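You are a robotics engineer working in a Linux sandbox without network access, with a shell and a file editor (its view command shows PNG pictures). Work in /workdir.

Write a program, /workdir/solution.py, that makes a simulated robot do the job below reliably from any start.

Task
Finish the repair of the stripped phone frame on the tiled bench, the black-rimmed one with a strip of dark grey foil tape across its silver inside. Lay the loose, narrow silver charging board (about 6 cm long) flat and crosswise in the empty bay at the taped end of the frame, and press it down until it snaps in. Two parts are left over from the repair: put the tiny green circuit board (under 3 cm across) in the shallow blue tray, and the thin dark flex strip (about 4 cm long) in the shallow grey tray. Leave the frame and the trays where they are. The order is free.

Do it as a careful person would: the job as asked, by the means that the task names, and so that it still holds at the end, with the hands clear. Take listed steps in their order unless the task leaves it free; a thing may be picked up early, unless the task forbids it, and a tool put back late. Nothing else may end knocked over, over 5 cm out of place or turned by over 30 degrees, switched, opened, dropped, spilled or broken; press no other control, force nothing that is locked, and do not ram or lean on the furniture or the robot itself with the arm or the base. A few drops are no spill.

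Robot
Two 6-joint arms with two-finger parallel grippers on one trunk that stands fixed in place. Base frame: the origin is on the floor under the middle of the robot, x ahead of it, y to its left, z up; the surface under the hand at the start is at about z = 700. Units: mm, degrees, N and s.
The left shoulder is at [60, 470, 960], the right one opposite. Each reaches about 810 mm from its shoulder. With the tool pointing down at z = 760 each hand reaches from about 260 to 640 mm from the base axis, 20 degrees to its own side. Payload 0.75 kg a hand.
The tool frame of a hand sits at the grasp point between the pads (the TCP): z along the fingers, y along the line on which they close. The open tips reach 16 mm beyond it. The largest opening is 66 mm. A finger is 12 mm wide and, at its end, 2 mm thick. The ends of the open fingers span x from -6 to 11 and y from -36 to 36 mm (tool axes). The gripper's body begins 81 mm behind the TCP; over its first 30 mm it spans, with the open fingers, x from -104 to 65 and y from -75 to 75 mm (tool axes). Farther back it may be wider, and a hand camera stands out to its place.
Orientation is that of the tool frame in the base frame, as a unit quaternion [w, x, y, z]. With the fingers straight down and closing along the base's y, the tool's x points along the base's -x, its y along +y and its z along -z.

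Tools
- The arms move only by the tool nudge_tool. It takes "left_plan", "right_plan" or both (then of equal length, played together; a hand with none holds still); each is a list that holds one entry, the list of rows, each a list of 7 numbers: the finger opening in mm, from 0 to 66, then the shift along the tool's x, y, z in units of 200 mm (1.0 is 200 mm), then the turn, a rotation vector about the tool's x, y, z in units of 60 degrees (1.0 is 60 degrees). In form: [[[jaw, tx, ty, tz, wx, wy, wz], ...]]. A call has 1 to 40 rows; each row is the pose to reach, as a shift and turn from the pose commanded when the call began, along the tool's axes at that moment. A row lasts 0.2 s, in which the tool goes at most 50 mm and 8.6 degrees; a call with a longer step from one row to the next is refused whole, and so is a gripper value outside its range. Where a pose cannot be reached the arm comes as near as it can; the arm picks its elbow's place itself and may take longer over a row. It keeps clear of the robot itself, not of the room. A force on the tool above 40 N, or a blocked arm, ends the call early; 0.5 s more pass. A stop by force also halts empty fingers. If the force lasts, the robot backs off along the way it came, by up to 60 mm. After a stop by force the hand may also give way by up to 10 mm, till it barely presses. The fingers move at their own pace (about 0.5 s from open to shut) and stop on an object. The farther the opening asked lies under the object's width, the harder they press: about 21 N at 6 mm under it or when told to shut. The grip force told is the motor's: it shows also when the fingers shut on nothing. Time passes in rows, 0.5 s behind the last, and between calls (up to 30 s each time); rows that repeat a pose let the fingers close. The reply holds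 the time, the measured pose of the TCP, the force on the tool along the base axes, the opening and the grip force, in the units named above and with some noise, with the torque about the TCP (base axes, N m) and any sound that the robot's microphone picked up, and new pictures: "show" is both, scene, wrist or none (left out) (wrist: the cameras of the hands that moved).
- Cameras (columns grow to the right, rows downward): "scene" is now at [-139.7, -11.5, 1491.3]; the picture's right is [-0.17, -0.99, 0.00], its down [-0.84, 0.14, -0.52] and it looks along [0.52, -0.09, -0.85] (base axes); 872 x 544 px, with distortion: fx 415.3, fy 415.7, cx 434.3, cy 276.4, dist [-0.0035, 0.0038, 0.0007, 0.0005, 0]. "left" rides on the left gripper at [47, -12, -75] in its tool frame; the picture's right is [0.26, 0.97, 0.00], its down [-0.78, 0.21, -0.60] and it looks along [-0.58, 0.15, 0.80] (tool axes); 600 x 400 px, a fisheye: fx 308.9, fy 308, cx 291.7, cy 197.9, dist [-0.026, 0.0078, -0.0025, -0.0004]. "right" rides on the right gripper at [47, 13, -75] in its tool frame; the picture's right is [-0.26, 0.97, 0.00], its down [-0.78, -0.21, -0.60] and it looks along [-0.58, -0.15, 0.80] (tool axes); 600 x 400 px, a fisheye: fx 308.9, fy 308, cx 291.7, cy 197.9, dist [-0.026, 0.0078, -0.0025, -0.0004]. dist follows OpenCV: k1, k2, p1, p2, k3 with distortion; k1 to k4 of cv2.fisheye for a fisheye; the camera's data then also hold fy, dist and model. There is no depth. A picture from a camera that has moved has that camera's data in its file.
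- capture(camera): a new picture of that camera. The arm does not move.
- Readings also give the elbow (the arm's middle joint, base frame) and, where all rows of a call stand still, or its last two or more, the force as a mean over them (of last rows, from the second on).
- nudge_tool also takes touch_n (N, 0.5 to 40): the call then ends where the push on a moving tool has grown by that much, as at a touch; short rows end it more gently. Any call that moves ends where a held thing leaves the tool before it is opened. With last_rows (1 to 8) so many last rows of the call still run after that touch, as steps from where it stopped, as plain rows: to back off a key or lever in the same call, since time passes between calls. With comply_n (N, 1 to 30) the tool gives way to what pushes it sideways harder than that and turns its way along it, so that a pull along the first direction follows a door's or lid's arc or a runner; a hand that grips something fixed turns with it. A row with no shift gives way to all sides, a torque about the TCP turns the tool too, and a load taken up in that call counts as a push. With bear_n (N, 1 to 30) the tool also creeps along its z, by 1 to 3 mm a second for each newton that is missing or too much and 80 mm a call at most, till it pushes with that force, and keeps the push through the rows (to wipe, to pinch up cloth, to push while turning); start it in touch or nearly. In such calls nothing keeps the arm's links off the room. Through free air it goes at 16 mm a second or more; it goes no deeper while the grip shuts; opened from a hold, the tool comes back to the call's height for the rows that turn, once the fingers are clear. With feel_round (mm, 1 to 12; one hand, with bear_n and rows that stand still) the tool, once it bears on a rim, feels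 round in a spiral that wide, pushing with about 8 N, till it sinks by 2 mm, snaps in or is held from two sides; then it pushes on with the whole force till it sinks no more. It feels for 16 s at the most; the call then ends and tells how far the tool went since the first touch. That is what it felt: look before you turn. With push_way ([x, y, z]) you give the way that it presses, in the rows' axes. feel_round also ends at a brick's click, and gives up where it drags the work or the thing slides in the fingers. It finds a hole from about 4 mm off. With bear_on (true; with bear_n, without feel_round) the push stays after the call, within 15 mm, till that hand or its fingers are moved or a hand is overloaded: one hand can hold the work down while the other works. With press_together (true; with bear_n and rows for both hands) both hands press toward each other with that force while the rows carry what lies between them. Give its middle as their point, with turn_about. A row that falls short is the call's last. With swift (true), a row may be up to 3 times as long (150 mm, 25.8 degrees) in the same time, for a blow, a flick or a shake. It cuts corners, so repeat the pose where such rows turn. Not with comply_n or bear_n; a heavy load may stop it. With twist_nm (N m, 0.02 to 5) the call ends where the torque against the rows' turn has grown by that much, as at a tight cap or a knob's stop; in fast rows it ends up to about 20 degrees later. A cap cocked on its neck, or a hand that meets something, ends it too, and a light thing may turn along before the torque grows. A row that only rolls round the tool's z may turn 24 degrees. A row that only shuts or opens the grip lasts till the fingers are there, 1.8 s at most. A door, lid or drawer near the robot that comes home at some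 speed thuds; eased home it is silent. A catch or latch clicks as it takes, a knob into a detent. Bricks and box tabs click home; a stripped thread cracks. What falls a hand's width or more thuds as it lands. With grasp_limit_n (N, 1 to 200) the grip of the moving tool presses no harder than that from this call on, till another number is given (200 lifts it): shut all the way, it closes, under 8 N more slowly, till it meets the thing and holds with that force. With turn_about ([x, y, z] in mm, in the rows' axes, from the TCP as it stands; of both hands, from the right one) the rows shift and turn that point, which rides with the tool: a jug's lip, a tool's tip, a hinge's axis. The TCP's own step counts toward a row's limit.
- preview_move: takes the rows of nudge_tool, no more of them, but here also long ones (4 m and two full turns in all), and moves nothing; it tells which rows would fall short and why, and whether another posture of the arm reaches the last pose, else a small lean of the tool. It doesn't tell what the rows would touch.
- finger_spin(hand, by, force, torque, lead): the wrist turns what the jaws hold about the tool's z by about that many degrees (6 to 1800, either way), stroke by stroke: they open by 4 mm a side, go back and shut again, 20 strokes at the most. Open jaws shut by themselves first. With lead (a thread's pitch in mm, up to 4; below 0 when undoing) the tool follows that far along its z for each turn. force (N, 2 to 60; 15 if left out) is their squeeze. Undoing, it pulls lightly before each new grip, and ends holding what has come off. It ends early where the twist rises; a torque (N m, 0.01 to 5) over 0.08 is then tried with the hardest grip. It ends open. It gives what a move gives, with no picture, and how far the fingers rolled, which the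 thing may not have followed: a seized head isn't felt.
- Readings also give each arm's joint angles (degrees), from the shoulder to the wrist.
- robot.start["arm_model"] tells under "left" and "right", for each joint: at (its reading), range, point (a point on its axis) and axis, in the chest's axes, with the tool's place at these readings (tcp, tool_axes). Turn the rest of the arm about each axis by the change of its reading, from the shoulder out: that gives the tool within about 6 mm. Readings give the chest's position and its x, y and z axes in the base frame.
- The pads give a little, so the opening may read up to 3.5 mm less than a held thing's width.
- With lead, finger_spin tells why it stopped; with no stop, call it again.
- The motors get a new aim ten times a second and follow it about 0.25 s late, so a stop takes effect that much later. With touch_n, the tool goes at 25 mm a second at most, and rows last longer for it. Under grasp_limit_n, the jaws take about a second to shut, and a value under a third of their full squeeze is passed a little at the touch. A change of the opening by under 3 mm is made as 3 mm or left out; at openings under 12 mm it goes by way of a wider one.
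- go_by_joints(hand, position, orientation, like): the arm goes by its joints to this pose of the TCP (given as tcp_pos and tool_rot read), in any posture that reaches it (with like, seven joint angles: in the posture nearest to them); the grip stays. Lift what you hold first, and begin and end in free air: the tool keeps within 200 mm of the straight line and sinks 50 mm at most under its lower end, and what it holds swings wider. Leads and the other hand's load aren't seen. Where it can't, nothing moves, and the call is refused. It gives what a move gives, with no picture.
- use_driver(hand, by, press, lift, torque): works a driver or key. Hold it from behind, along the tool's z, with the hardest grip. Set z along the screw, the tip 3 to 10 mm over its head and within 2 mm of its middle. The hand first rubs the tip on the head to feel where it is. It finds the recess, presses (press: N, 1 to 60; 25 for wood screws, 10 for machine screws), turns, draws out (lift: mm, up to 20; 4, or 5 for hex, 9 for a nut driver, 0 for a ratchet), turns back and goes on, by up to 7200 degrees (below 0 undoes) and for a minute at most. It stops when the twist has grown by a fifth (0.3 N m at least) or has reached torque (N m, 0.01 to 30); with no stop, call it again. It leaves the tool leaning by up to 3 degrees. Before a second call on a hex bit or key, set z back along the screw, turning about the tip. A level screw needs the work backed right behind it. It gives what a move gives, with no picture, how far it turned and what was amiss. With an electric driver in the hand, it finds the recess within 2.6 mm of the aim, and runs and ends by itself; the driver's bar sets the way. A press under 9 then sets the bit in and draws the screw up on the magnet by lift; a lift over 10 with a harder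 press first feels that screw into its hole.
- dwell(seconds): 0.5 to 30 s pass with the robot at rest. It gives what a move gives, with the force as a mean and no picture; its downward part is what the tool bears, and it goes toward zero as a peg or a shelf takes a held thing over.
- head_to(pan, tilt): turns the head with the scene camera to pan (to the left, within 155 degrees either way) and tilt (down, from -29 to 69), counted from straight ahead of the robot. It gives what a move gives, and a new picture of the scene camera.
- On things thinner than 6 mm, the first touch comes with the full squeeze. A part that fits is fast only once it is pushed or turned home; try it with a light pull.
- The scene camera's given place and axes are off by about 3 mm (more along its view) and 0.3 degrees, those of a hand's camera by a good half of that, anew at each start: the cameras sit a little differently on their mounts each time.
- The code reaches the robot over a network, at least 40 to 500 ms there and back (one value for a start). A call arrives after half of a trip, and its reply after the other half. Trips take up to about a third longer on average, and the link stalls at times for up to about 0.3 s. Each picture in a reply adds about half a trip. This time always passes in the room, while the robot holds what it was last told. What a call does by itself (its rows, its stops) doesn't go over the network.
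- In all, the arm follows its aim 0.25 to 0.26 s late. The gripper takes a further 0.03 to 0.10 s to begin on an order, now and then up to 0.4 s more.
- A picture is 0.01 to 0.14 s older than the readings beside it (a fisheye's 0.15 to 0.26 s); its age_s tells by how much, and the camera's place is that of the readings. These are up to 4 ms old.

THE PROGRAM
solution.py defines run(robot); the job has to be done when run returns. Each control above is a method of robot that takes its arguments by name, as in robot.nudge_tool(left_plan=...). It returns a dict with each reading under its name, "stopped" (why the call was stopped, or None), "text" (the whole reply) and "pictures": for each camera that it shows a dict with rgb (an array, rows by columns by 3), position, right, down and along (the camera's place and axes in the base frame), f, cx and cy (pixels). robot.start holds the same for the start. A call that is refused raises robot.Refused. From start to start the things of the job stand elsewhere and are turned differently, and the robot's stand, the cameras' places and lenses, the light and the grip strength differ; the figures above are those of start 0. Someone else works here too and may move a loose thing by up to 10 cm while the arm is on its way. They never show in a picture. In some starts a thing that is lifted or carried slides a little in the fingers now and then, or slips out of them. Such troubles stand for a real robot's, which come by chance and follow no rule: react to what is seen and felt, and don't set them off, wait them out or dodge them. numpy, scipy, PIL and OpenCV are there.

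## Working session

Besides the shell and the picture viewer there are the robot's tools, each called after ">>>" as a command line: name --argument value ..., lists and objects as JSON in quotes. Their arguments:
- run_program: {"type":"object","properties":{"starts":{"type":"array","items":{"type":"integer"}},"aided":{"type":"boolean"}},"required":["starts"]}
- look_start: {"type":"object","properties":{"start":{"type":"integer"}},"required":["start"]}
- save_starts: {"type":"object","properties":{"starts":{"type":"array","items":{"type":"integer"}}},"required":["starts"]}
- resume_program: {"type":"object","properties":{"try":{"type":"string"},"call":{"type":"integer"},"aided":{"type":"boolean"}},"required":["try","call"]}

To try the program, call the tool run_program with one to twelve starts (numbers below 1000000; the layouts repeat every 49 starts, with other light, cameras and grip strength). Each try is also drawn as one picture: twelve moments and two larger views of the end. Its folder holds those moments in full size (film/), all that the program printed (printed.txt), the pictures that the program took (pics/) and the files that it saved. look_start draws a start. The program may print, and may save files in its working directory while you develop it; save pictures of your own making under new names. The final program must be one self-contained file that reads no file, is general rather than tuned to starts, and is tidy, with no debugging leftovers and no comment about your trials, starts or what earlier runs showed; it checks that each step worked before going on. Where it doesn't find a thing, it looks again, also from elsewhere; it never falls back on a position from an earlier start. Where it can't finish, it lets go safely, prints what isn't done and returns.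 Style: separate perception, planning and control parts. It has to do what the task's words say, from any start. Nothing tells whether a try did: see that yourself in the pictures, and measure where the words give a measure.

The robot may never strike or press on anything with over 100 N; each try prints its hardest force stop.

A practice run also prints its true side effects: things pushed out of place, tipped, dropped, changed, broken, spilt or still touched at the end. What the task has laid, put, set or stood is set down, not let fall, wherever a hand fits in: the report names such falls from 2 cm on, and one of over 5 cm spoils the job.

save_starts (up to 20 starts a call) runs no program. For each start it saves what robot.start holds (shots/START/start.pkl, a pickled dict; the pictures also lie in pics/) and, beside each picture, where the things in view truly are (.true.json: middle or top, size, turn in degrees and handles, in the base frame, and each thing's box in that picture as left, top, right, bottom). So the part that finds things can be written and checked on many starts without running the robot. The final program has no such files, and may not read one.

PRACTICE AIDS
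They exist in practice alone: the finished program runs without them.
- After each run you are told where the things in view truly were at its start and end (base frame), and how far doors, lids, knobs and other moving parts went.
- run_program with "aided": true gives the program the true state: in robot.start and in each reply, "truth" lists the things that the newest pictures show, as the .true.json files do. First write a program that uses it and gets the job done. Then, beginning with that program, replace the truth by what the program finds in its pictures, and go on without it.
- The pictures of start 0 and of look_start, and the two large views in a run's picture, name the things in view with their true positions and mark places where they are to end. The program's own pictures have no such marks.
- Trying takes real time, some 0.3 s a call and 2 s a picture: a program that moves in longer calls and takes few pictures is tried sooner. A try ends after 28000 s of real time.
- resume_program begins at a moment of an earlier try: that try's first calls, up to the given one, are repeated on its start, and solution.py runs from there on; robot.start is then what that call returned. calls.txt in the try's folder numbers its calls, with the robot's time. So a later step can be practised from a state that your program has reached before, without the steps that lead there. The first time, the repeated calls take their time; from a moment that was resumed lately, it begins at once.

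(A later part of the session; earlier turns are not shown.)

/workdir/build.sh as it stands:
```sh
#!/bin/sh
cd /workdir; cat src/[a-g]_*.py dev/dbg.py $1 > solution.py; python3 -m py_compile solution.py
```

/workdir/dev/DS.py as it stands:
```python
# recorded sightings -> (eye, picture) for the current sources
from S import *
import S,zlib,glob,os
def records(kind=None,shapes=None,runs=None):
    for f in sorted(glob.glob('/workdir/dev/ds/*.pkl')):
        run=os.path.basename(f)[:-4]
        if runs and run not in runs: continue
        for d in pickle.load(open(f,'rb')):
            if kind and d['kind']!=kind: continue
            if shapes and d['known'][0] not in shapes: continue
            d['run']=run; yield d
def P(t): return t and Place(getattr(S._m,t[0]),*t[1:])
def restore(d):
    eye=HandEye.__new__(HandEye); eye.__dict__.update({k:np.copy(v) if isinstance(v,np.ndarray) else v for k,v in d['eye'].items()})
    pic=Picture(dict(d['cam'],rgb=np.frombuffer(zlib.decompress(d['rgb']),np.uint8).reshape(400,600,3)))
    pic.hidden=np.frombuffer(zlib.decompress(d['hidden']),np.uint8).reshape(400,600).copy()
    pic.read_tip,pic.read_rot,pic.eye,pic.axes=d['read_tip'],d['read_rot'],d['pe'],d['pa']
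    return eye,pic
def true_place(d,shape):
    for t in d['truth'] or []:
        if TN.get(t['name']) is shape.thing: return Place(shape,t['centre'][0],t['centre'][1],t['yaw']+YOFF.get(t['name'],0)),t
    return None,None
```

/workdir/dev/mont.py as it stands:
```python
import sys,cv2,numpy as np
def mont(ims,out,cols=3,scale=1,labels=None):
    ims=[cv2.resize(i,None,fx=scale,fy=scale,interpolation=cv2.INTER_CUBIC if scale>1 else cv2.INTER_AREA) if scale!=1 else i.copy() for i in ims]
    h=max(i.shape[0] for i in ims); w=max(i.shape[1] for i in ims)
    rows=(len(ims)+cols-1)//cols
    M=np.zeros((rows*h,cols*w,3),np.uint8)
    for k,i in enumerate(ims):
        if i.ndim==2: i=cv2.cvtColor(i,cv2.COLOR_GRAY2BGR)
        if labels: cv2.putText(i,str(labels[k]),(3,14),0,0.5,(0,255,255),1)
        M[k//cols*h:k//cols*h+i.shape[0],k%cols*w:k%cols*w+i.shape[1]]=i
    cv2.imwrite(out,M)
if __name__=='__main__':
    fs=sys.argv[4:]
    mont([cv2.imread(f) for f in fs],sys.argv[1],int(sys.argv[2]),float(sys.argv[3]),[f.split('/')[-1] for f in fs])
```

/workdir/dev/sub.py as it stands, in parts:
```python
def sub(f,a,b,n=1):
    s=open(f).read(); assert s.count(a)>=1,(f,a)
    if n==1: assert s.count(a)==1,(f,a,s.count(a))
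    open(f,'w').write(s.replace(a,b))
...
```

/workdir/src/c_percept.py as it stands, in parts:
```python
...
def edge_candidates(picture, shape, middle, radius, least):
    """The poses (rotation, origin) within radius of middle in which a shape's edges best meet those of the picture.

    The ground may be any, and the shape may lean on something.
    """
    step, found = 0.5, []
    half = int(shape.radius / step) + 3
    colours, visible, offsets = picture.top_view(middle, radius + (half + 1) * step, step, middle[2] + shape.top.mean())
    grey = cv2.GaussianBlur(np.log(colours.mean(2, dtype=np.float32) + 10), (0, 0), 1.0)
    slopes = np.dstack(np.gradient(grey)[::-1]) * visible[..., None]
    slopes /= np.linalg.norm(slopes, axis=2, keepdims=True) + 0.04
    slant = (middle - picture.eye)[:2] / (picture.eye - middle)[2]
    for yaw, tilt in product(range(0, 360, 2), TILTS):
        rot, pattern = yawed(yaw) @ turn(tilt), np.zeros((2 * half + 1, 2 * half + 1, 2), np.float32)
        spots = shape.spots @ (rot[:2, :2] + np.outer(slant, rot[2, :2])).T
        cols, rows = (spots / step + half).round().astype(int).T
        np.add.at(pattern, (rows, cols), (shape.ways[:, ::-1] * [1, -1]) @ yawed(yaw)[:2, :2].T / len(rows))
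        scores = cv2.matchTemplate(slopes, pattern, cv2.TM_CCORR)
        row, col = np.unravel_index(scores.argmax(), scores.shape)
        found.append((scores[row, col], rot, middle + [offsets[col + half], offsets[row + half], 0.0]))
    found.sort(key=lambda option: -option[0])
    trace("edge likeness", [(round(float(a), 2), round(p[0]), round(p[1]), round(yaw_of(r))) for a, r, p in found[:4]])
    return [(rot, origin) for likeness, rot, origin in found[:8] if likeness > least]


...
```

View /tmp/v.png

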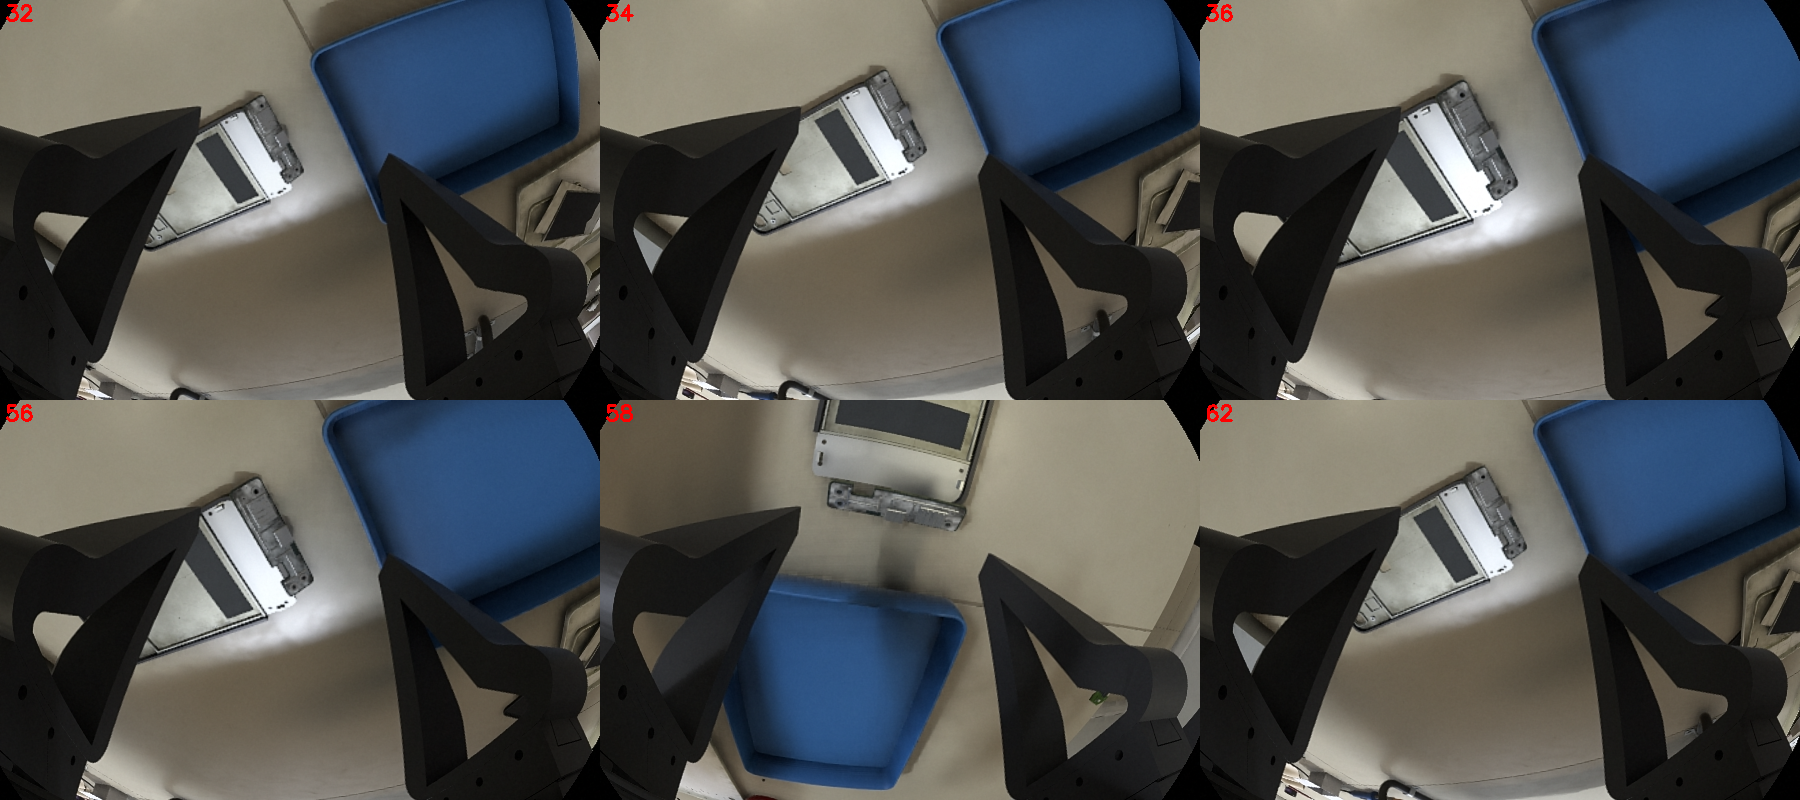

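```bash
cd /workdir/dev; cat t25.py; ls ds2 | wc -l; ls ds2 | head -5; cat e25.py; cat lg.py
```

```text
# dropped board: locate_on_frame on recorded views
from DS import *
import time,multiprocessing as mp
cv2.setNumThreads(1)
last=[]
S._m.trace=lambda *a: last.append(a)
def recs():
    for f in sorted(glob.glob('ds2/*.pkl')):
        for d in pickle.load(open(f,'rb')):
            d['run']=os.path.basename(f)[:-4]
            t=true_place(d,BOARD)[1]
            if t and t['tilt']<90 and t['foot_top_z'][1]>704.5 and (d['kind']=='view' or d['call']%3==0): yield d
            if t and d['kind']=='view' and d['call']%2==0:
                fr=true_place(d,FRAME)[0]; T=true_place(d,BOARD)[0]
                ends=sorted((fr.point(x) for x in (-50,50)),key=lambda p:-np.linalg.norm(p-T.origin))
                yield dict(d,kind='absent',off=ends[0]-T.origin)
def one(d):
    eye,pic=restore(d); T=P(d['known']); t=true_place(d,BOARD)[1]; last.clear()
    rng=np.random.default_rng(d['call']); rad=40 if d['kind']=='view' else 12
    mid=T.origin+np.r_[rng.uniform(-1,1,2)*rad*0.4,0]
    if d['kind']=='absent': mid=T.origin+d['off']; rad=35
    t0=time.process_time(); q=locate_on_frame(pic,mid,rad); dt=time.process_time()-t0
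    like=[a[1][0][0] for a in last if a[0]=='edge likeness'][0]; tk=[a[1] for a in last if a[0]=='track'][-1]
    e=q and np.r_[T.local(q.point(0,4,1.3))-[0,4,1.3],wrap(q.yaw-T.yaw)]
    res='lost' if q is None else 'ok' if np.hypot(*e[:2])<3.5 and abs(e[3])<8 else 'WRONG'
    return d['run'],d['call'],d['kind'],round(pic.eye[2]-700),t['tilt'],res,like,tk and np.round(tk[1:],2),None if q is None else e.round(1),round(dt,1)
if __name__=='__main__':
    with mp.Pool(os.cpu_count()) as p: R=p.map(one,list(recs()),1)
    import collections
    for kind,lo,hi in (('view',0,130),('view',130,160),('view',160,400),('near',0,400),('absent',0,400)):
        print(kind,lo,hi,collections.Counter(r[5] for r in R if r[2]==kind and lo<=r[3]<hi))
    E=np.array([r[8] for r in R if r[5]=='ok']); print('err mean',E.mean(0),'sd',E.std(0),'time',np.mean([r[9] for r in R]))
    if len(sys.argv)>1:
        for r in R:
            if r[5]!=('lost' if r[2]=='absent' else 'ok'): print(*r[:9])
        print('absent matched',np.percentile([r[7][1] for r in R if r[2]=='absent' and r[7] is not None],[50,90,100]))
    pickle.dump(R,open('/tmp/t25.pkl','wb'))
6
44_12.pkl
44_17.pkl
44_25.pkl
44_28.pkl
44_3.pkl
import zlib
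REC=[]
def record(arm,picture,known,kind):
    p=arm.reply['pictures'][arm.side]
    REC.append(dict(kind=kind,call=len(LOG),known=('BOARD',known.x,known.y,known.yaw,known.z),eye={k:np.copy(v) if isinstance(v,np.ndarray) else v for k,v in arm.eye.__dict__.items()},
        cam={k:v for k,v in p.items() if k!='rgb'},rgb=zlib.compress(picture.rgb.tobytes()),hidden=zlib.compress(picture.hidden.tobytes()),
        read_tip=picture.read_tip,read_rot=picture.read_rot,pe=picture.eye,pa=picture.axes,truth=arm.reply.get('truth')))
def true_board(job,arm):
    t=truth(arm.reply,'charging board'); f=truth(arm.reply,'stripped phone frame'); fr=job.world.places[FRAME]
    fy=f['yaw']+(180 if abs(wrap(f['yaw']-fr.yaw))>90 else 0)
    d=(np.array(t['centre'])-f['centre'])@yawed(fy)
    return Place(BOARD,*fr.point(d[0],d[1])[:2],t['yaw']+90-fy+fr.yaw,t['centre'][2]-2.0),t
def run(robot):
    robot=Spy(robot)
    try:
        job=Job(robot); job.overview()
        if BOARD not in job.world.places: job.find(BOARD)
        rng=np.random.default_rng(int(job.world.places[FRAME].x))
        see=job.see
        def see2(arm,shape,radius,picture=None,ground=BENCH):
            t=truth(arm.reply,'charging board')
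            if shape is BOARD and t and t['foot_top_z'][1]>704.5:
                picture=picture or arm.look()
                with suppress(Lost): see(arm,FRAME,25,picture)
                place,t=true_board(job,arm); record(arm,picture,place,'near'); job.world.note(place); trace('TRUE',place,place.z,t['tilt']); return place
            return see(arm,shape,radius,picture,ground)
        job.see=see2
        for k in range(7):
          try:
            job.recover()
            fr=job.world.places[FRAME]; src=job.world.places[BOARD]
            x=rng.uniform(-85,-10); y=rng.choice([-1,1])*rng.uniform(24,46)
            if rng.random()<0.35: x,y=rng.uniform(-88,-66),rng.uniform(-40,40)
            yaw0=fr.yaw+rng.choice([0,90,90,180,-90])+rng.uniform(-25,25)
            goals=[(abs(d)/30,Place(BOARD,*fr.point(x,y)[:2],yaw0+d,BENCH_Z+5)) for d in range(-180,180,15)]
            goal=job.pick(BOARD,goals,(FRAME,))
            hold=job.carried[0]; arm=job.arms[hold.side]; tip,rot=hold.pose(goal)
            trace('HELD',tinfo(arm,BOARD))
            job.travel(arm,tip+18*UP,rot)
            arm.grip(30.0); job.carried=None
            for j,hs in enumerate((None,(45,90),(90,170),0)):
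                place,t=true_board(job,arm)
                if hs is None: pose=(arm.tip,arm.rot)
                elif hs==0:
                    pose=plan_view(job.world,arm.chain,place.origin,(45,90)); yw=yawed(rng.choice([-60,60]))
                    pose=(place.origin+yw@(pose[0]-place.origin),yw@pose[1])
                    if arm.chain.spare(*pose)<6 or job.world.room(pose[0]+hand_points(66.)@pose[1].T)<5: continue
                else: pose=plan_view(job.world,arm.chain,place.origin,hs)
                picture=job.hover(arm,*pose)
                with suppress(Lost): see(arm,FRAME,25,picture)
                place,t=true_board(job,arm); record(arm,picture,place,'view')
            trace('DROPPED',k,place,t['foot_top_z'],t['tilt'])
            job.world.note(place)
          except Exception as e:
            trace('TROUBLE',repr(e) if isinstance(e,Trouble) else __import__("traceback").format_exc())
            with suppress(Exception):
                job.recover()
                arm=job.take_turn('left'); 
                t=truth(arm.reply,'charging board')
                picture=job.hover(arm,*plan_view(job.world,arm.chain,np.array(t['centre']) if t else job.world.places[BOARD].origin,(45,90,170)))
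                job.world.note(true_board(job,arm)[0])
    finally:
        dump(); _pk.dump(REC,open('rec.pkl','wb'))
import pickle,sys,cv2,numpy as np,glob
sys.path.insert(0,'/workdir/dev')
from mont import mont
def rundir(run):
    a=str(run).split('_')
    return sorted(glob.glob(f'/workdir/runs/{int(a[0]):03d}_'+(f'start{a[1]}' if len(a)>1 else '*')))[0]
def load(run):
    d=rundir(run)
    return pickle.load(open(d+'/log.pkl','rb'))
def pics(run):
    out=[]
    for tag,side,r in load(run):
        for c,p in r.get('pictures',{}).items(): out.append((tag,c,p,r))
    return out
if __name__=='__main__':
    P=pics(sys.argv[1]); idx=[int(a) for a in sys.argv[4:]] or range(len(P))
    mont([P[i][2]['rgb'][:,:,::-1] for i in idx],'/workdir/pics/a.png',int(sys.argv[2]),float(sys.argv[3]),[f'{i} {P[i][0]}' for i in idx])
```

```bash
cd /workdir; grep -h "pressed end" runs/04[2356]*/say.txt runs/03[5-9]*/say.txt runs/04[01]*/say.txt | sed -e 's/\[.*\] pressed end \([-0-9.]*\) .* T \(.*\) z\(\[[^]]*\]\).*tilt\([0-9]*\).*/\1 \2 \3 \4/' | sort -n | awk '{printf "%s | ", $0} END{print ""}' | cut -c1-5000
```

```text
-2.04 -0.1 -0.1 [701.0, 706.0] 1 | -1.25 -16.4 -5.4 [700.0, 711.0] 29 | -0.56 0.1 0.2 [701.0, 706.0] 1 | -0.55 -0.1 -0.1 [701.0, 706.0] 1 | -0.54 -0.0 0.7 [701.0, 706.0] 1 | -0.54 0.1 -0.4 [701.0, 706.0] 1 | -0.51 -0.1 -0.4 [701.0, 706.0] 1 | -0.5 -0.1 -0.5 [701.0, 706.0] 2 | -0.45 -0.6 0.4 [701.0, 706.0] 0 | -0.45 0.1 -0.2 [701.0, 706.0] 3 | -0.45 0.8 -0.0 [701.0, 706.0] 1 | -0.44 -0.5 -0.6 [701.0, 706.0] 0 | -0.41 -0.1 -0.6 [701.0, 706.0] 3 | -0.38 -0.1 -0.5 [701.0, 706.0] 0 | -0.38 0.5 -0.2 [701.0, 706.0] 1 | -0.37 -0.5 -0.2 [701.0, 706.0] 1 | -0.35 -0.1 -0.5 [702.0, 706.0] 0 | -0.32 -0.1 -0.5 [701.0, 706.0] 1 | -0.3 0.2 0.5 [701.0, 706.0] 1 | -0.26 -0.3 0.9 [702.0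, 706.0] 0 | -0.25 -0.1 -0.4 [701.0, 706.0] 0 | -0.24 -0.0 0.7 [701.0, 706.0] 0 | -0.24 0.1 -0.2 [701.0, 706.0] 1 | -0.24 0.1 0.6 [701.0, 706.0] 0 | -0.24 0.4 -0.1 [701.0, 706.0] 0 | -0.23 0.3 -0.3 [701.0, 706.0] 3 | -0.23 0.4 1.3 [701.0, 706.0] 1 | -0.2 -0.3 -0.9 [701.0, 706.0] 0 | -0.16 -0.1 0.8 [702.0, 706.0] 0 | -0.15 -0.1 -0.5 [701.0, 706.0] 0 | -0.15 0.1 1.0 [701.0, 706.0] 1 | -0.14 -0.1 -0.3 [701.0, 706.0] 1 | -0.14 0.1 -0.2 [701.0, 706.0] 0 | -0.12 -0.3 0.6 [701.0, 706.0] 0 | -0.06 0.5 0.2 [701.0, 706.0] 3 | -0.05 -0.1 -0.1 [702.0, 706.0] 0 | -0.05 -0.1 -0.5 [701.0, 706.0] 0 | -0.05 -0.1 -0.5 [702.0, 706.0] 0 | -0.05 0.1 0.9 [702.0, 706.0] 0 | -0.04 0.1 0.2 [701.0, 708.0] 2 | -0.01 0.2 -0.5 [701.0, 706.0] 0 | 0.04 0.1 -0.4 [702.0, 706.0] 0 | 0.05 0.4 1.3 [701.0, 706.0] 0 | 0.07 -0.8 0.6 [701.0, 708.0] 3 | 0.09 -0.9 0.4 [702.0, 709.0] 3 | 0.15 0.8 -0.0 [702.0, 706.0] 0 | 0.16 -0.3 -0.2 [702.0, 706.0] 0 | 0.16 -0.5 -0.6 [701.0, 706.0] 2 | 0.17 -0.5 -0.1 [702.0, 706.0] 0 | 0.22 0.4 0.2 [702.0, 706.0] 0 | 0.34 0.2 -0.7 [701.0, 706.0] 1 | 0.41 0.3 -0.2 [702.0, 706.0] 0 | 0.54 -0.5 0.1 [702.0, 706.0] 0 | 0.55 0.1 -0.1 [702.0, 706.0] 0 | 0.6 0.1 -0.5 [701.0, 706.0] 0 | 0.7 -0.3 0.6 [702.0, 706.0] 0 | 0.8 0.5 0.9 [702.0, 706.0] 0 | 0.85 -0.1 -0.1 [702.0, 706.0] 0 | 0.95 -0.5 0.1 [701.0, 706.0] 1 | 1.04 -0.5 0.7 [702.0, 706.0] 0 | 1.19 -0.0 -0.4 [702.0, 706.0] 0 | 1.24 -0.5 0.1 [702.0, 706.0] 0 | 1.44 -0.5 0.1 [702.0, 706.0] 0 | 1.44 0.4 0.2 [702.0, 706.0] 0 | 1.45 -0.5 -0.4 [702.0, 706.0] 0 | 1.52 0.1 -0.1 [701.0, 706.0] 0 | 1.54 -0.5 0.1 [702.0, 706.0] 0 | 1.55 -0.5 0.0 [701.0, 706.0] 1 | 1.63 0.1 -0.1 [702.0, 706.0] 0 | 1.63 0.1 -0.1 [702.0, 706.0] 0 | 1.71 -0.5 0.1 [702.0, 706.0] 0 | 1.75 -0.1 -0.1 [702.0, 706.0] 0 | 1.75 -0.5 1.2 [701.0, 706.0] 0 | 1.76 -0.5 1.2 [702.0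, 706.0] 0 | 1.77 -0.8 -0.6 [702.0, 706.0] 0 | 1.85 -0.1 -0.3 [702.0, 706.0] 0 | 2.07 0.6 0.1 [702.0, 706.0] 0 | 2.27 0.5 -1.1 [701.0, 706.0] 2 | 2.74 0.1 -0.1 [702.0, 706.0] 0 | 2.74 0.1 -0.1 [702.0, 706.0] 0 | 
```

```bash
cd /workdir/dev; cat sub.py; python3 - <<'E'
from sub import *
sub(C,"cols, rows = (spots / step + half).round().astype(int).T","cols, rows = np.clip(spots / step + half, 0, 2 * half).round().astype(int).T")
E
cd ..; ./build.sh dev/e25.py; cat dev/DS.py; ls runs/044_start3
```

```text
def sub(f,a,b,n=1):
    s=open(f).read(); assert s.count(a)>=1,(f,a)
    if n==1: assert s.count(a)==1,(f,a,s.count(a))
    open(f,'w').write(s.replace(a,b))
A,B,C,D,E,F,G=['/workdir/src/'+n+'.py' for n in ('a_head','b_shapes','c_percept','d_kin','e_plan','f_control','g_job')]
# recorded sightings -> (eye, picture) for the current sources
from S import *
import S,zlib,glob,os
def records(kind=None,shapes=None,runs=None):
    for f in sorted(glob.glob('/workdir/dev/ds/*.pkl')):
        run=os.path.basename(f)[:-4]
        if runs and run not in runs: continue
        for d in pickle.load(open(f,'rb')):
            if kind and d['kind']!=kind: continue
            if shapes and d['known'][0] not in shapes: continue
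            d['run']=run; yield d
def P(t): return t and Place(getattr(S._m,t[0]),*t[1:])
def restore(d):
    eye=HandEye.__new__(HandEye); eye.__dict__.update({k:np.copy(v) if isinstance(v,np.ndarray) else v for k,v in d['eye'].items()})
    pic=Picture(dict(d['cam'],rgb=np.frombuffer(zlib.decompress(d['rgb']),np.uint8).reshape(400,600,3)))
    pic.hidden=np.frombuffer(zlib.decompress(d['hidden']),np.uint8).reshape(400,600).copy()
    pic.read_tip,pic.read_rot,pic.eye,pic.axes=d['read_tip'],d['read_rot'],d['pe'],d['pa']
    return eye,pic
def true_place(d,shape):
    for t in d['truth'] or []:
        if TN.get(t['name']) is shape.thing: return Place(shape,t['centre'][0],t['centre'][1],t['yaw']+YOFF.get(t['name'],0)),t
    return None,None
calls.txt
film
film.png
log.pkl
pics
printed.txt
rec.pkl
say.txt
solution.py
```

>>> run_program --starts '[74,20,24,5,9,14]' --aided true

```text
start 74: the program ran to its end; ended at 397 s after 154 calls; force stops 0; side effects: charging board tipped; picture: runs/047_start74/film.png
truly, at the start (base frame, mm): stripped phone frame middle [483.0, 56.0, 703.0], turned -91.0 degrees; small circuit board middle [254.0, 255.0, 701.0], turned -22.0 degrees; board tray top [500.0, 270.0, 702.0], turned -90.0 degrees; black flex strip middle [288.0, -127.0, 701.0], turned 55.0 degrees; scrap tray top [492.0, -220.0, 702.0], turned -69.0 degrees; charging board middle [370.0, 180.0, 702.0], turned -90.0 degrees; blue board tray middle [500.0, 270.0, 712.0], turned -90.0 degrees; foil tape strip middle [468.0, 94.0, 702.0], turned -91.0 degrees; foil tape tail middle [488.0, 94.0, 702.0], turned to -0.2 degrees (shut 0.0, open 100.0); foil tape tail middle [504.0, 94.0, 702.0], turned to 0.2 degrees (shut 0.0, open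 100.0); empty red can middle [566.0, 504.0, 768.0], turned -132.0 degrees; grey scrap tray middle [492.0, -220.0, 712.0], turned -69.0 degrees; white backlight panel middle [667.0, 376.0, 713.0], turned -128.0 degrees; small ivory phone shell middle [679.0, 351.0, 709.0], turned -95.0 degrees; half-peeled display middle [692.0, 404.0, 712.0], turned -122.0 degrees; white tablet back cover middle [681.0, 422.0, 707.0], turned -89.0 degrees
truly, at the end (base frame, mm): stripped phone frame middle [481.0, 54.0, 703.0], turned -88.0 degrees; small circuit board middle [254.0, 255.0, 701.0], turned -22.0 degrees; board tray top [500.0, 270.0, 702.0], turned -90.0 degrees; black flex strip middle [288.0, -127.0, 701.0], turned 55.0 degrees; scrap tray top [492.0, -220.0, 702.0], turned -69.0 degrees; charging board middle [441.0, 137.0, 702.0], turned 97.0 degrees; foil tape strip middle [464.0, 91.0, 702.0], turned -88.0 degrees; foil tape tail middle [484.0, 92.0, 702.0], turned to -0.2 degrees (shut 0.0, open 100.0); foil tape tail middle [500.0, 93.0, 702.0], turned to 0.2 degrees (shut 0.0, open 100.0); blue board tray middle [500.0, 270.0, 712.0], turned -90.0 degrees; small ivory phone shell middle [679.0, 351.0, 709.0], turned -95.0 degrees; white backlight panel middle [667.0, 376.0, 713.0], turned -128.0 degrees; black phone back cover middle [709.0, 317.0, 702.0], turned -52.0 degrees; half-peeled display middle [692.0, 404.0, 712.0], turned -122.0 degrees; grey scrap tray middle [492.0, -220.0, 712.0], turned -69.0 degrees; white tablet back cover middle [681.0, 422.0, 707.0], turned -89.0 degrees
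truly, parts that move: foil tape tail turns from 0 (shut) to 100 (open) degrees: -0.2 at the start, -0.2 to -0.2 on the way, -0.2 at the end; foil tape tail turns from 0 (shut) to 100 (open) degrees: 0.2 at the start, 0.2 to 0.2 on the way, 0.2 at the end; near board catch slides from 0 (shut) to 1 (open) mm: -0 at the start, -0 to -0 on the way, -0 at the end; far board catch slides from 0 (shut) to 1 (open) mm: -0 at the start, -0 to -0 on the way, -0 at the end; foil tape tail turns from 0 (shut) to 100 (open) degrees: -0.2 at the start, -0.2 to -0.2 on the way, -0.2 at the end; foil tape tail turns from 0 (shut) to 100 (open) degrees: 0.2 at the start, 0.2 to 0.2 on the way, 0.2 at the end; foil tape tail turns from 0 (shut) to 100 (open) degrees: -0.2 at the start, -0.2 to -0.2 on the way, -0.2 at the end; foil tape tail turns from 0 (shut) to 100 (open) degrees: 0.2 at the start, 0.2 to 0.2 on the way, 0.2 at the end

start 20: the program ran to its end; ended at 587 s after 220 calls; force stops 0; side effects: none; picture: runs/047_start20/film.png
truly, at the start (base frame, mm): stripped phone frame middle [482.0, -67.0, 703.0], turned -29.0 degrees; small circuit board middle [366.0, 178.0, 701.0], turned 122.0 degrees; board tray top [487.0, 183.0, 702.0], turned -93.0 degrees; black flex strip middle [333.0, -238.0, 701.0], turned 67.0 degrees; scrap tray top [471.0, -360.0, 702.0], turned 109.0 degrees; charging board middle [370.0, 80.0, 702.0], turned -90.0 degrees; grey scrap tray middle [471.0, -360.0, 712.0], turned 109.0 degrees; blue board tray middle [487.0, 183.0, 712.0], turned -93.0 degrees; foil tape tail middle [458.0, -31.0, 702.0], turned to 0.2 degrees (shut 0.0, open 100.0); foil tape tail middle [451.0, -45.0, 702.0], turned to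 -0.2 degrees (shut 0.0, open 100.0); foil tape strip middle [441.0, -63.0, 702.0], turned -29.0 degrees; gold phone back cover middle [809.0, -268.0, 961.0], turned -147.0 degrees; dark phone frame middle [821.0, -292.0, 955.0], turned -152.0 degrees; narrow charger lead tip middle [593.0, -493.0, 703.0], turned 179.0 degrees; wide charger lead tip middle [659.0, -468.0, 703.0], turned 135.0 degrees; empty red can middle [566.0, 404.0, 768.0], turned -132.0 degrees
truly, at the end (base frame, mm): stripped phone frame middle [483.0, -66.0, 703.0], turned -28.0 degrees; small circuit board middle [366.0, 178.0, 701.0], turned 122.0 degrees; board tray top [487.0, 183.0, 702.0], turned -93.0 degrees; black flex strip middle [333.0, -238.0, 701.0], turned 67.0 degrees; scrap tray top [471.0, -360.0, 702.0], turned 109.0 degrees; charging board middle [431.0, -4.0, 704.0], turned -168.0 degrees; foil tape tail middle [459.0, -30.0, 702.0], turned to 0.2 degrees (shut 0.0, open 100.0); foil tape tail middle [451.0, -44.0, 702.0], turned to -0.2 degrees (shut 0.0, open 100.0); foil tape strip middle [442.0, -62.0, 702.0], turned -28.0 degrees; blue board tray middle [487.0, 183.0, 712.0], turned -93.0 degrees; grey scrap tray middle [471.0, -360.0, 712.0], turned 109.0 degrees; empty red can middle [566.0, 404.0, 768.0], turned -132.0 degrees; small ivory phone shell middle [679.0, 251.0, 709.0], turned -95.0 degrees; black phone back cover middle [709.0, 217.0, 702.0], turned -52.0 degrees; white backlight panel middle [667.0, 276.0, 713.0], turned -128.0 degrees; half-peeled display middle [692.0, 304.0, 712.0], turned -122.0 degrees
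truly, parts that move: foil tape tail turns from 0 (shut) to 100 (open) degrees: 0.2 at the start, 0.2 to 0.2 on the way, 0.2 at the end; foil tape tail turns from 0 (shut) to 100 (open) degrees: -0.2 at the start, -0.2 to -0.2 on the way, -0.2 at the end; far board catch slides from 0 (shut) to 1 (open) mm: -0 at the start, -0 to -0 on the way, -0 at the end; near board catch slides from 0 (shut) to 1 (open) mm: -0 at the start, -0 to -0 on the way, -0 at the end; curved tweezers arm turns from 0 (shut) to 4 (open) degrees: -0 at the start, -0 to -0 on the way, -0 at the end; foil tape tail turns from 0 (shut) to 100 (open) degrees: -0.2 at the start, -0.2 to -0.2 on the way, -0.2 at the end; foil tape tail turns from 0 (shut) to 100 (open) degrees: -0.2 at the start, -0.2 to -0.2 on the way, -0.2 at the end; foil tape tail turns from 0 (shut) to 100 (open) degrees: 0.2 at the start, 0.2 to 0.2 on the way, 0.2 at the end

start 24: the program ran to its end; ended at 590 s after 202 calls; force stops 0; side effects: none; picture: runs/047_start24/film.png
truly, at the start (base frame, mm): stripped phone frame middle [520.0, -75.0, 703.0], turned 38.0 degrees; small circuit board middle [413.0, 120.0, 701.0], turned 104.0 degrees; board tray top [536.0, 160.0, 702.0], turned 79.0 degrees; black flex strip middle [378.0, -249.0, 701.0], turned -35.0 degrees; scrap tray top [555.0, -319.0, 702.0], turned 154.0 degrees; grey scrap tray middle [555.0, -319.0, 712.0], turned 154.0 degrees; foil tape strip middle [500.0, -111.0, 702.0], turned 38.0 degrees; foil tape tail middle [487.0, -95.0, 702.0], turned to -0.2 degrees (shut 0.0, open 100.0); foil tape tail middle [478.0, -82.0, 702.0], turned to 0.2 degrees (shut 0.0, open 100.0); charging board middle [420.0, 80.0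, 702.0], turned -90.0 degrees; blue board tray middle [536.0, 160.0, 712.0], turned 79.0 degrees; wide charger lead tip middle [709.0, -468.0, 703.0], turned 135.0 degrees; steel alcohol dish middle [482.0, -652.0, 716.0], turned -90.0 degrees
truly, at the end (base frame, mm): stripped phone frame middle [520.0, -74.0, 703.0], turned 37.0 degrees; small circuit board middle [328.0, 168.0, 701.0], turned 97.0 degrees; board tray top [536.0, 160.0, 702.0], turned 79.0 degrees; black flex strip middle [378.0, -249.0, 701.0], turned -35.0 degrees; scrap tray top [555.0, -319.0, 702.0], turned 154.0 degrees; charging board middle [482.0, -50.0, 707.0], turned -155.0 degrees; far board catch middle [451.0, -87.0, 703.0], slid to -0.0 (shut 0.0, open 1.0); foil tape tail middle [478.0, -81.0, 702.0], turned to 0.2 degrees (shut 0.0, open 100.0); foil tape tail middle [487.0, -94.0, 702.0], turned to -0.2 degrees (shut 0.0, open 100.0); foil tape strip middle [499.0, -110.0, 702.0], turned 37.0 degrees; blue board tray middle [536.0, 160.0, 712.0], turned 79.0 degrees; grey scrap tray middle [555.0, -319.0, 712.0], turned 154.0 degrees; empty red can middle [616.0, 404.0, 768.0], turned -132.0 degrees; black phone back cover middle [759.0, 217.0, 702.0], turned -52.0 degrees; small ivory phone shell middle [729.0, 251.0, 709.0], turned -95.0 degrees; white backlight panel middle [717.0, 276.0, 713.0], turned -128.0 degrees
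truly, parts that move: foil tape tail turns from 0 (shut) to 100 (open) degrees: -0.2 at the start, -0.2 to -0.2 on the way, -0.2 at the end; foil tape tail turns from 0 (shut) to 100 (open) degrees: 0.2 at the start, 0.2 to 0.2 on the way, 0.2 at the end; far board catch slides from 0 (shut) to 1 (open) mm: -0 at the start, -0 to -0 on the way, -0 at the end; foil tape tail turns from 0 (shut) to 100 (open) degrees: 0.2 at the start, 0.2 to 0.2 on the way, 0.2 at the end; near board catch slides from 0 (shut) to 1 (open) mm: -0 at the start, -0 to -0 on the way, -0 at the end; foil tape tail turns from 0 (shut) to 100 (open) degrees: 0.2 at the start, 0.2 to 0.2 on the way, 0.2 at the end; foil tape tail turns from 0 (shut) to 100 (open) degrees: -0.2 at the start, -0.2 to -0.2 on the way, -0.2 at the end

start 5: the program ran to its end; ended at 535 s after 201 calls; force stops 0; side effects: none; picture: runs/047_start5/film.png
truly, at the start (base frame, mm): stripped phone frame middle [496.0, -62.0, 703.0], turned -29.0 degrees; small circuit board middle [317.0, 104.0, 701.0], turned 99.0 degrees; board tray top [500.0, 120.0, 702.0], turned -90.0 degrees; black flex strip middle [336.0, -265.0, 701.0], turned -37.0 degrees; scrap tray top [489.0, -319.0, 702.0], turned -96.0 degrees; grey scrap tray middle [489.0, -319.0, 712.0], turned -96.0 degrees; blue board tray middle [500.0, 120.0, 712.0], turned -90.0 degrees; charging board middle [370.0, 30.0, 702.0], turned -90.0 degrees; foil tape tail middle [472.0, -26.0, 702.0], turned to 0.2 degrees (shut 0.0, open 100.0); foil tape tail middle [465.0, -40.0, 702.0], turned to -0.2 degrees (shut 0.0, open 100.0); foil tape strip middle [455.0, -58.0, 702.0], turned -29.0 degrees; empty red can middle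 [566.0, 354.0, 768.0], turned -132.0 degrees; white backlight panel middle [667.0, 226.0, 713.0], turned -128.0 degrees; small ivory phone shell middle [679.0, 201.0, 709.0], turned -95.0 degrees; half-peeled display middle [692.0, 254.0, 712.0], turned -122.0 degrees; black phone back cover middle [709.0, 167.0, 702.0], turned -52.0 degrees
truly, at the end (base frame, mm): stripped phone frame middle [495.0, -62.0, 703.0], turned -25.0 degrees; small circuit board middle [317.0, 104.0, 701.0], turned 99.0 degrees; board tray top [500.0, 120.0, 702.0], turned -90.0 degrees; black flex strip middle [336.0, -265.0, 701.0], turned -37.0 degrees; scrap tray top [489.0, -319.0, 702.0], turned -96.0 degrees; foil tape strip middle [453.0, -61.0, 702.0], turned -23.0 degrees; foil tape tail middle [461.0, -43.0, 702.0], turned to -0.0 degrees (shut 0.0, open 100.0); foil tape tail middle [467.0, -28.0, 702.0], turned to -0.0 degrees (shut 0.0, open 100.0); charging board middle [478.0, -14.0, 707.0], turned -153.0 degrees; blue board tray middle [500.0, 120.0, 712.0], turned -90.0 degrees; grey scrap tray middle [489.0, -319.0, 712.0], turned -96.0 degrees; empty red can middle [566.0, 354.0, 768.0], turned -132.0 degrees; small ivory phone shell middle [679.0, 201.0, 709.0], turned -95.0 degrees; black phone back cover middle [709.0, 167.0, 702.0], turned -52.0 degrees; glue crumb middle [561.0, 277.0, 701.0], turned 60.0 degrees; white backlight panel middle [667.0, 226.0, 713.0], turned -128.0 degrees
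truly, parts that move: foil tape tail turns from 0 (shut) to 100 (open) degrees: 0.2 at the start, 0.2 to 0.2 on the way, 0.2 at the end; foil tape tail turns from 0 (shut) to 100 (open) degrees: -0.2 at the start, -0.2 to -0.2 on the way, -0.2 at the end; far board catch slides from 0 (shut) to 1 (open) mm: -0 at the start, -0 to -0 on the way, -0 at the end; near board catch slides from 0 (shut) to 1 (open) mm: -0 at the start, -0 to -0 on the way, -0 at the end; curved tweezers arm turns from 0 (shut) to 4 (open) degrees: -0 at the start, -0 to -0 on the way, -0 at the end; foil tape tail turns from 0 (shut) to 100 (open) degrees: -0.2 at the start, -0.2 to -0.2 on the way, -0.2 at the end; foil tape tail turns from 0 (shut) to 100 (open) degrees: -0.2 at the start, -0.2 to -0.2 on the way, -0.2 at the end; foil tape tail turns from 0 (shut) to 100 (open) degrees: 0.2 at the start, 0.2 to 0.2 on the way, 0.2 at the end

start 9: the program ran to its end; ended at 507 s after 180 calls; force stops 0; side effects: none; picture: runs/047_start9/film.png
truly, at the start (base frame, mm): stripped phone frame middle [414.0, -119.0, 703.0], turned -32.0 degrees; small circuit board middle [335.0, 137.0, 701.0], turned -81.0 degrees; board tray top [480.0, 112.0, 702.0], turned 97.0 degrees; black flex strip middle [295.0, -322.0, 701.0], turned -153.0 degrees; scrap tray top [438.0, -385.0, 702.0], turned 14.0 degrees; blue board tray middle [480.0, 112.0, 712.0], turned 97.0 degrees; charging board middle [370.0, 30.0, 702.0], turned -90.0 degrees; grey scrap tray middle [438.0, -385.0, 712.0], turned 14.0 degrees; foil tape tail middle [392.0, -82.0, 702.0], turned to 0.2 degrees (shut 0.0, open 100.0); foil tape tail middle [384.0, -96.0, 702.0], turned to -0.2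 degrees (shut 0.0, open 100.0); foil tape strip middle [373.0, -113.0, 702.0], turned -32.0 degrees; empty red can middle [566.0, 354.0, 768.0], turned -132.0 degrees; white backlight panel middle [667.0, 226.0, 713.0], turned -128.0 degrees; small ivory phone shell middle [679.0, 201.0, 709.0], turned -95.0 degrees; black phone back cover middle [709.0, 167.0, 702.0], turned -52.0 degrees; half-peeled display middle [692.0, 254.0, 712.0], turned -122.0 degrees
truly, at the end (base frame, mm): stripped phone frame middle [413.0, -119.0, 703.0], turned -32.0 degrees; small circuit board middle [335.0, 137.0, 701.0], turned -81.0 degrees; board tray top [480.0, 112.0, 702.0], turned 97.0 degrees; black flex strip middle [295.0, -322.0, 701.0], turned -153.0 degrees; scrap tray top [438.0, -385.0, 702.0], turned 14.0 degrees; charging board middle [380.0, -49.0, 703.0], turned 98.0 degrees; foil tape tail middle [391.0, -82.0, 702.0], turned to 0.2 degrees (shut 0.0, open 100.0); foil tape tail middle [383.0, -96.0, 702.0], turned to -0.2 degrees (shut 0.0, open 100.0); foil tape strip middle [372.0, -113.0, 702.0], turned -32.0 degrees; near board catch middle [343.0, -113.0, 703.0], slid to -0.0 (shut 0.0, open 1.0); blue board tray middle [480.0, 112.0, 712.0], turned 97.0 degrees; grey scrap tray middle [438.0, -385.0, 712.0], turned 14.0 degrees; empty red can middle [566.0, 354.0, 768.0], turned -132.0 degrees; small ivory phone shell middle [679.0, 201.0, 709.0], turned -95.0 degrees; black phone back cover middle [709.0, 167.0, 702.0], turned -52.0 degrees; white backlight panel middle [667.0, 226.0, 713.0], turned -128.0 degrees
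truly, parts that move: foil tape tail turns from 0 (shut) to 100 (open) degrees: 0.2 at the start, 0.2 to 0.2 on the way, 0.2 at the end; foil tape tail turns from 0 (shut) to 100 (open) degrees: -0.2 at the start, -0.2 to -0.2 on the way, -0.2 at the end; far board catch slides from 0 (shut) to 1 (open) mm: -0 at the start, -0 to -0 on the way, -0 at the end; near board catch slides from 0 (shut) to 1 (open) mm: -0 at the start, -0 to -0 on the way, -0 at the end; foil tape tail turns from 0 (shut) to 100 (open) degrees: -0.2 at the start, -0.2 to -0.2 on the way, -0.2 at the end; foil tape tail turns from 0 (shut) to 100 (open) degrees: 0.2 at the start, 0.2 to 0.2 on the way, 0.2 at the end; foil tape tail turns from 0 (shut) to 100 (open) degrees: -0.2 at the start, -0.2 to -0.2 on the way, -0.2 at the end; foil tape tail turns from 0 (shut) to 100 (open) degrees: -0.2 at the start, -0.2 to -0.2 on the way, -0.2 at the end

start 14: the program ran to its end; ended at 547 s after 190 calls; force stops 0; side effects: charging board tipped; picture: runs/047_start14/film.png
truly, at the start (base frame, mm): stripped phone frame middle [354.0, -51.0, 703.0], turned -159.0 degrees; small circuit board middle [262.0, 240.0, 701.0], turned -28.0 degrees; board tray top [453.0, 138.0, 702.0], turned 89.0 degrees; black flex strip middle [276.0, -140.0, 701.0], turned -164.0 degrees; scrap tray top [425.0, -277.0, 702.0], turned -110.0 degrees; blue board tray middle [453.0, 138.0, 712.0], turned 89.0 degrees; charging board middle [320.0, 80.0, 702.0], turned -90.0 degrees; foil tape strip middle [384.0, -23.0, 702.0], turned -159.0 degrees; grey scrap tray middle [425.0, -277.0, 712.0], turned -110.0 degrees; foil tape tail middle [391.0, -41.0, 702.0], turned to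 -0.2 degrees (shut 0.0, open 100.0); foil tape tail middle [397.0, -56.0, 702.0], turned to 0.2 degrees (shut 0.0, open 100.0); empty red can middle [516.0, 404.0, 768.0], turned -132.0 degrees; white backlight panel middle [617.0, 276.0, 713.0], turned -128.0 degrees; small ivory phone shell middle [629.0, 251.0, 709.0], turned -95.0 degrees; black phone back cover middle [659.0, 217.0, 702.0], turned -52.0 degrees; half-peeled display middle [642.0, 304.0, 712.0], turned -122.0 degrees
truly, at the end (base frame, mm): stripped phone frame middle [353.0, -52.0, 703.0], turned -159.0 degrees; small circuit board middle [262.0, 240.0, 701.0], turned -28.0 degrees; board tray top [453.0, 138.0, 702.0], turned 89.0 degrees; black flex strip middle [276.0, -140.0, 701.0], turned -164.0 degrees; scrap tray top [425.0, -277.0, 702.0], turned -110.0 degrees; charging board middle [447.0, -34.0, 702.0], turned -150.0 degrees; far board catch middle [423.0, -59.0, 703.0], slid to -0.0 (shut 0.0, open 1.0); foil tape tail middle [396.0, -57.0, 702.0], turned to 0.2 degrees (shut 0.0, open 100.0); foil tape tail middle [390.0, -42.0, 702.0], turned to -0.2 degrees (shut 0.0, open 100.0); foil tape strip middle [383.0, -24.0, 702.0], turned -159.0 degrees; blue board tray middle [453.0, 138.0, 712.0], turned 89.0 degrees; grey scrap tray middle [425.0, -277.0, 712.0], turned -110.0 degrees; black phone back cover middle [659.0, 217.0, 702.0], turned -52.0 degrees; empty red can middle [516.0, 404.0, 768.0], turned -132.0 degrees; small ivory phone shell middle [629.0, 251.0, 709.0], turned -95.0 degrees; curved tweezers middle [784.0, -86.0, 951.0], turned -55.0 degrees
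truly, parts that move: foil tape tail turns from 0 (shut) to 100 (open) degrees: -0.2 at the start, -0.2 to -0.2 on the way, -0.2 at the end; foil tape tail turns from 0 (shut) to 100 (open) degrees: 0.2 at the start, 0.2 to 0.2 on the way, 0.2 at the end; curved tweezers arm turns from 0 (shut) to 4 (open) degrees: -0 at the start, -0 to -0 on the way, -0 at the end; near board catch slides from 0 (shut) to 1 (open) mm: -0 at the start, -0 to -0 on the way, -0 at the end; far board catch slides from 0 (shut) to 1 (open) mm: -0 at the start, -0 to -0 on the way, -0 at the end; foil tape tail turns from 0 (shut) to 100 (open) degrees: 0.2 at the start, 0.2 to 0.2 on the way, 0.2 at the end; foil tape tail turns from 0 (shut) to 100 (open) degrees: -0.2 at the start, -0.2 to -0.2 on the way, -0.2 at the end; foil tape tail turns from 0 (shut) to 100 (open) degrees: -0.2 at the start, -0.2 to -0.2 on the way, -0.2 at the end
```

```bash
cd /workdir/dev; for s in 74 20 24 5 9 14; do cp ../runs/047_start$s/rec.pkl ds2/47_$s.pkl; grep -h "DROPPED\|TROUBLE" ../runs/047_start$s/say.txt | sed -e 's/.*DROPPED . charging board([^)]*)//' -e 's/.*TROUBLE Trouble/T/' | cut -c1-40 | tr '\n' ';'; echo; done; time python3 t25.py v 2>&1 | tail -70 | cut -c1-150
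```

```text
T('the left arm was stopped: stopped in ; [698.0, 707.0] 162;T('the fingers do not hold the charging ;T('the fingers do not hold the charging ;T('the fingers do not hold the charging ;T('the fingers do not hold the charging ;[152] TROUBLE Lost('the charging board i;
 [700.0, 714.0] 21;T('the fingers do not hold the charging ;T('the fingers do not hold the charging ; [700.0, 704.0] 0; [700.0, 712.0] 15; [700.0, 713.0] 15; [700.0, 708.0] 4;
 [704.0, 710.0] 2; [700.0, 704.0] 0; [700.0, 704.0] 0; [700.0, 704.0] 0; [700.0, 710.0] 23; [705.0, 709.0] 0; [700.0, 713.0] 9;
 [702.0, 712.0] 6; [700.0, 716.0] 12; [702.0, 711.0] 5; [700.0, 704.0] 0; [702.0, 710.0] 14;T('the right arm was stopped: stopped in; [700.0, 715.0] 13;
 [700.0, 713.0] 9; [705.0, 709.0] 0; [702.0, 713.0] 7; [700.0, 706.0] 4; [702.0, 711.0] 19; [705.0, 710.0] 0; [700.0, 706.0] 3;
 [700.0, 712.0] 8; [704.0, 711.0] 3; [700.0, 713.0] 8; [700.0, 712.0] 15; [700.0, 704.0] 0; [703.0, 712.0] 5; [700.0, 704.0] 180;
Still running in the background as job /tmp/bash_jobs.1000/7ea14a1b23cd (pid 13393).
```

```bash
tail -n +7 /tmp/bash_jobs.1000/7ea14a1b23cd/stdout | cut -c1-120
```

```text
view 0 130 Counter({'ok': 48, 'WRONG': 7})
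view 130 160 Counter({'ok': 102, 'WRONG': 3, 'lost': 2})
view 160 400 Counter({'ok': 53, 'WRONG': 2})
near 0 400 Counter({'ok': 70, 'WRONG': 4, 'lost': 3})
absent 0 400 Counter({'lost': 90, 'WRONG': 23})
err mean [ 0.18 -0.1  -0.45  0.07] sd [0.73 0.78 1.12 1.07] time 4.555036855036855
44_12 57 near 83 11 WRONG 0.48 [0.9 0.7] [ 2.4  3.  -3.6  3.3]
44_12 87 near 85 5 WRONG 0.44 [0.82 0.78] [-0.5  3.7  2.1 -0.1]
44_12 108 absent 103 16 WRONG 0.42 [1.   0.55] [  8.2 110.2  -0.4 172.8]
44_12 114 absent 139 16 WRONG 0.56 [1.   0.56] [ 13.4 127.6  -0.2  -7. ]
44_12 224 absent 136 8 WRONG 0.43 [1.   0.59] [  59.8 -115.1    0.7 -136.6]
44_17 124 absent 138 174 WRONG 0.41 [1.   0.55] [-127.2   -2.3    2.2  102. ]
44_25 91 view 138 10 WRONG 0.54 [1.   0.84] [ 0.1 -3.6  1.2 -1.3]
44_25 93 view 181 10 WRONG 0.58 [1.   0.83] [ 0.1 -3.9  0.3 -1.8]
44_25 118 absent 127 0 WRONG 0.5 [1.   0.58] [-109.8  -49.4   -3.2  103.1]
44_25 120 view 133 0 WRONG 0.51 [1.   0.65] [-0.6  3.5 -0.3  1.8]
44_25 224 absent 137 6 WRONG 0.45 [1.   0.56] [ 93.1 -58.9  -1.2 145. ]
44_28 32 absent 135 22 WRONG 0.49 [1.   0.57] [  25.5 -122.2    0.9 -155.1]
44_28 34 absent 181 22 WRONG 0.45 [1.   0.64] [  25.1 -122.7    1.3 -154.7]
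44_28 36 absent 140 22 WRONG 0.39 [0.74 0.56] [ 35.7 -95.4   0.  116.7]
44_28 192 absent 135 8 WRONG 0.5 [1.   0.58] [ -25.2 -127.9    2.4 -178.7]
44_28 194 absent 181 8 WRONG 0.4 [1.   0.56] [ -25.  -127.7    3.1  178.8]
44_3 26 view 132 4 lost 0.49 [1.   0.51] None
44_3 26 absent 132 4 WRONG 0.48 [1.   0.55] [ 90.7 -28.4   0.5 -91.7]
44_3 110 absent 138 8 WRONG 0.38 [0.65 0.59] [90.2 23.  -2.2 82.3]
44_9 93 near 139 7 lost 0.61 [1.   0.54] None
44_9 107 view 117 5 WRONG 0.56 [1.   0.61] [ 1.1 -4.1  0.2  0.7]
44_9 117 near 112 5 WRONG 0.54 [1.   0.65] [ 1.1 -4.1  0.1  0.7]
44_9 136 view 139 4 WRONG 0.47 [1.   0.57] [-2.9 -9.1 -0.9 -9.1]
44_9 164 absent 137 9 WRONG 0.44 [1.   0.55] [-39.3  91.1  -1.5  -3.9]
47_14 82 view 137 8 lost 0.43 [1.   0.44] None
47_14 136 absent 126 0 WRONG 0.47 [1.   0.61] [-15.1 139.5   2.9  26.5]
47_14 184 absent 117 180 WRONG 0.54 [1.   0.65] [ -37.  -141.3    3.   170.9]
47_20 182 view 97 15 WRONG 0.51 [1.  0.7] [-9.9 -2.2 -0.   1. ]
47_20 204 near 76 15 lost 0.44 [0.97 0.46] None
47_20 214 view 88 4 WRONG 0.56 [1.   0.72] [ 0.9 -6.6  0.9  2.7]
47_24 58 absent 135 2 WRONG 0.45 [1.  0.6] [  51.8  -99.6   -1.7 -166.9]
47_24 84 absent 134 0 WRONG 0.45 [1.   0.62] [   5.7 -134.1    3.5 -165.9]
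47_24 130 absent 111 0 WRONG 0.53 [1.   0.58] [ 18.  127.8   2.3   9.3]
47_24 132 absent 137 0 WRONG 0.46 [1.   0.57] [ 22.9 128.1   2.9   7.5]
47_24 134 absent 182 0 WRONG 0.41 [1.   0.61] [ 18.1 127.7   3.2   7.9]
47_5 29 view 97 6 WRONG 0.47 [1.   0.59] [ 2.7  2.8 -4.  -0.2]
47_5 53 view 105 12 WRONG 0.43 [1.   0.61] [-0.2  3.7 -5.   8.6]
47_5 69 near 83 12 lost 0.4 [0.87 0.55] None
47_5 79 view 96 5 WRONG 0.65 [1.  0.8] [-3.7 -0.6 -0.4 -0.6]
47_5 136 absent 184 14 WRONG 0.4 [0.85 0.59] [ 57.1 -42.7  -1.6 -93.8]
47_5 141 near 99 14 WRONG 0.64 [1.   0.78] [-3.7  0.3 -1.  -0.3]
47_5 196 view 87 13 WRONG 0.41 [1.   0.57] [ 5.5  8.1 -2.2 -0.4]
47_5 196 absent 87 13 WRONG 0.41 [0.59 0.71] [ 91.3  15.7  -2.3 132.3]
47_5 202 view 183 13 WRONG 0.57 [1.   0.62] [-0.7  9.6 -2.5  4.3]
absent matched [0.51 0.6  0.71]
```

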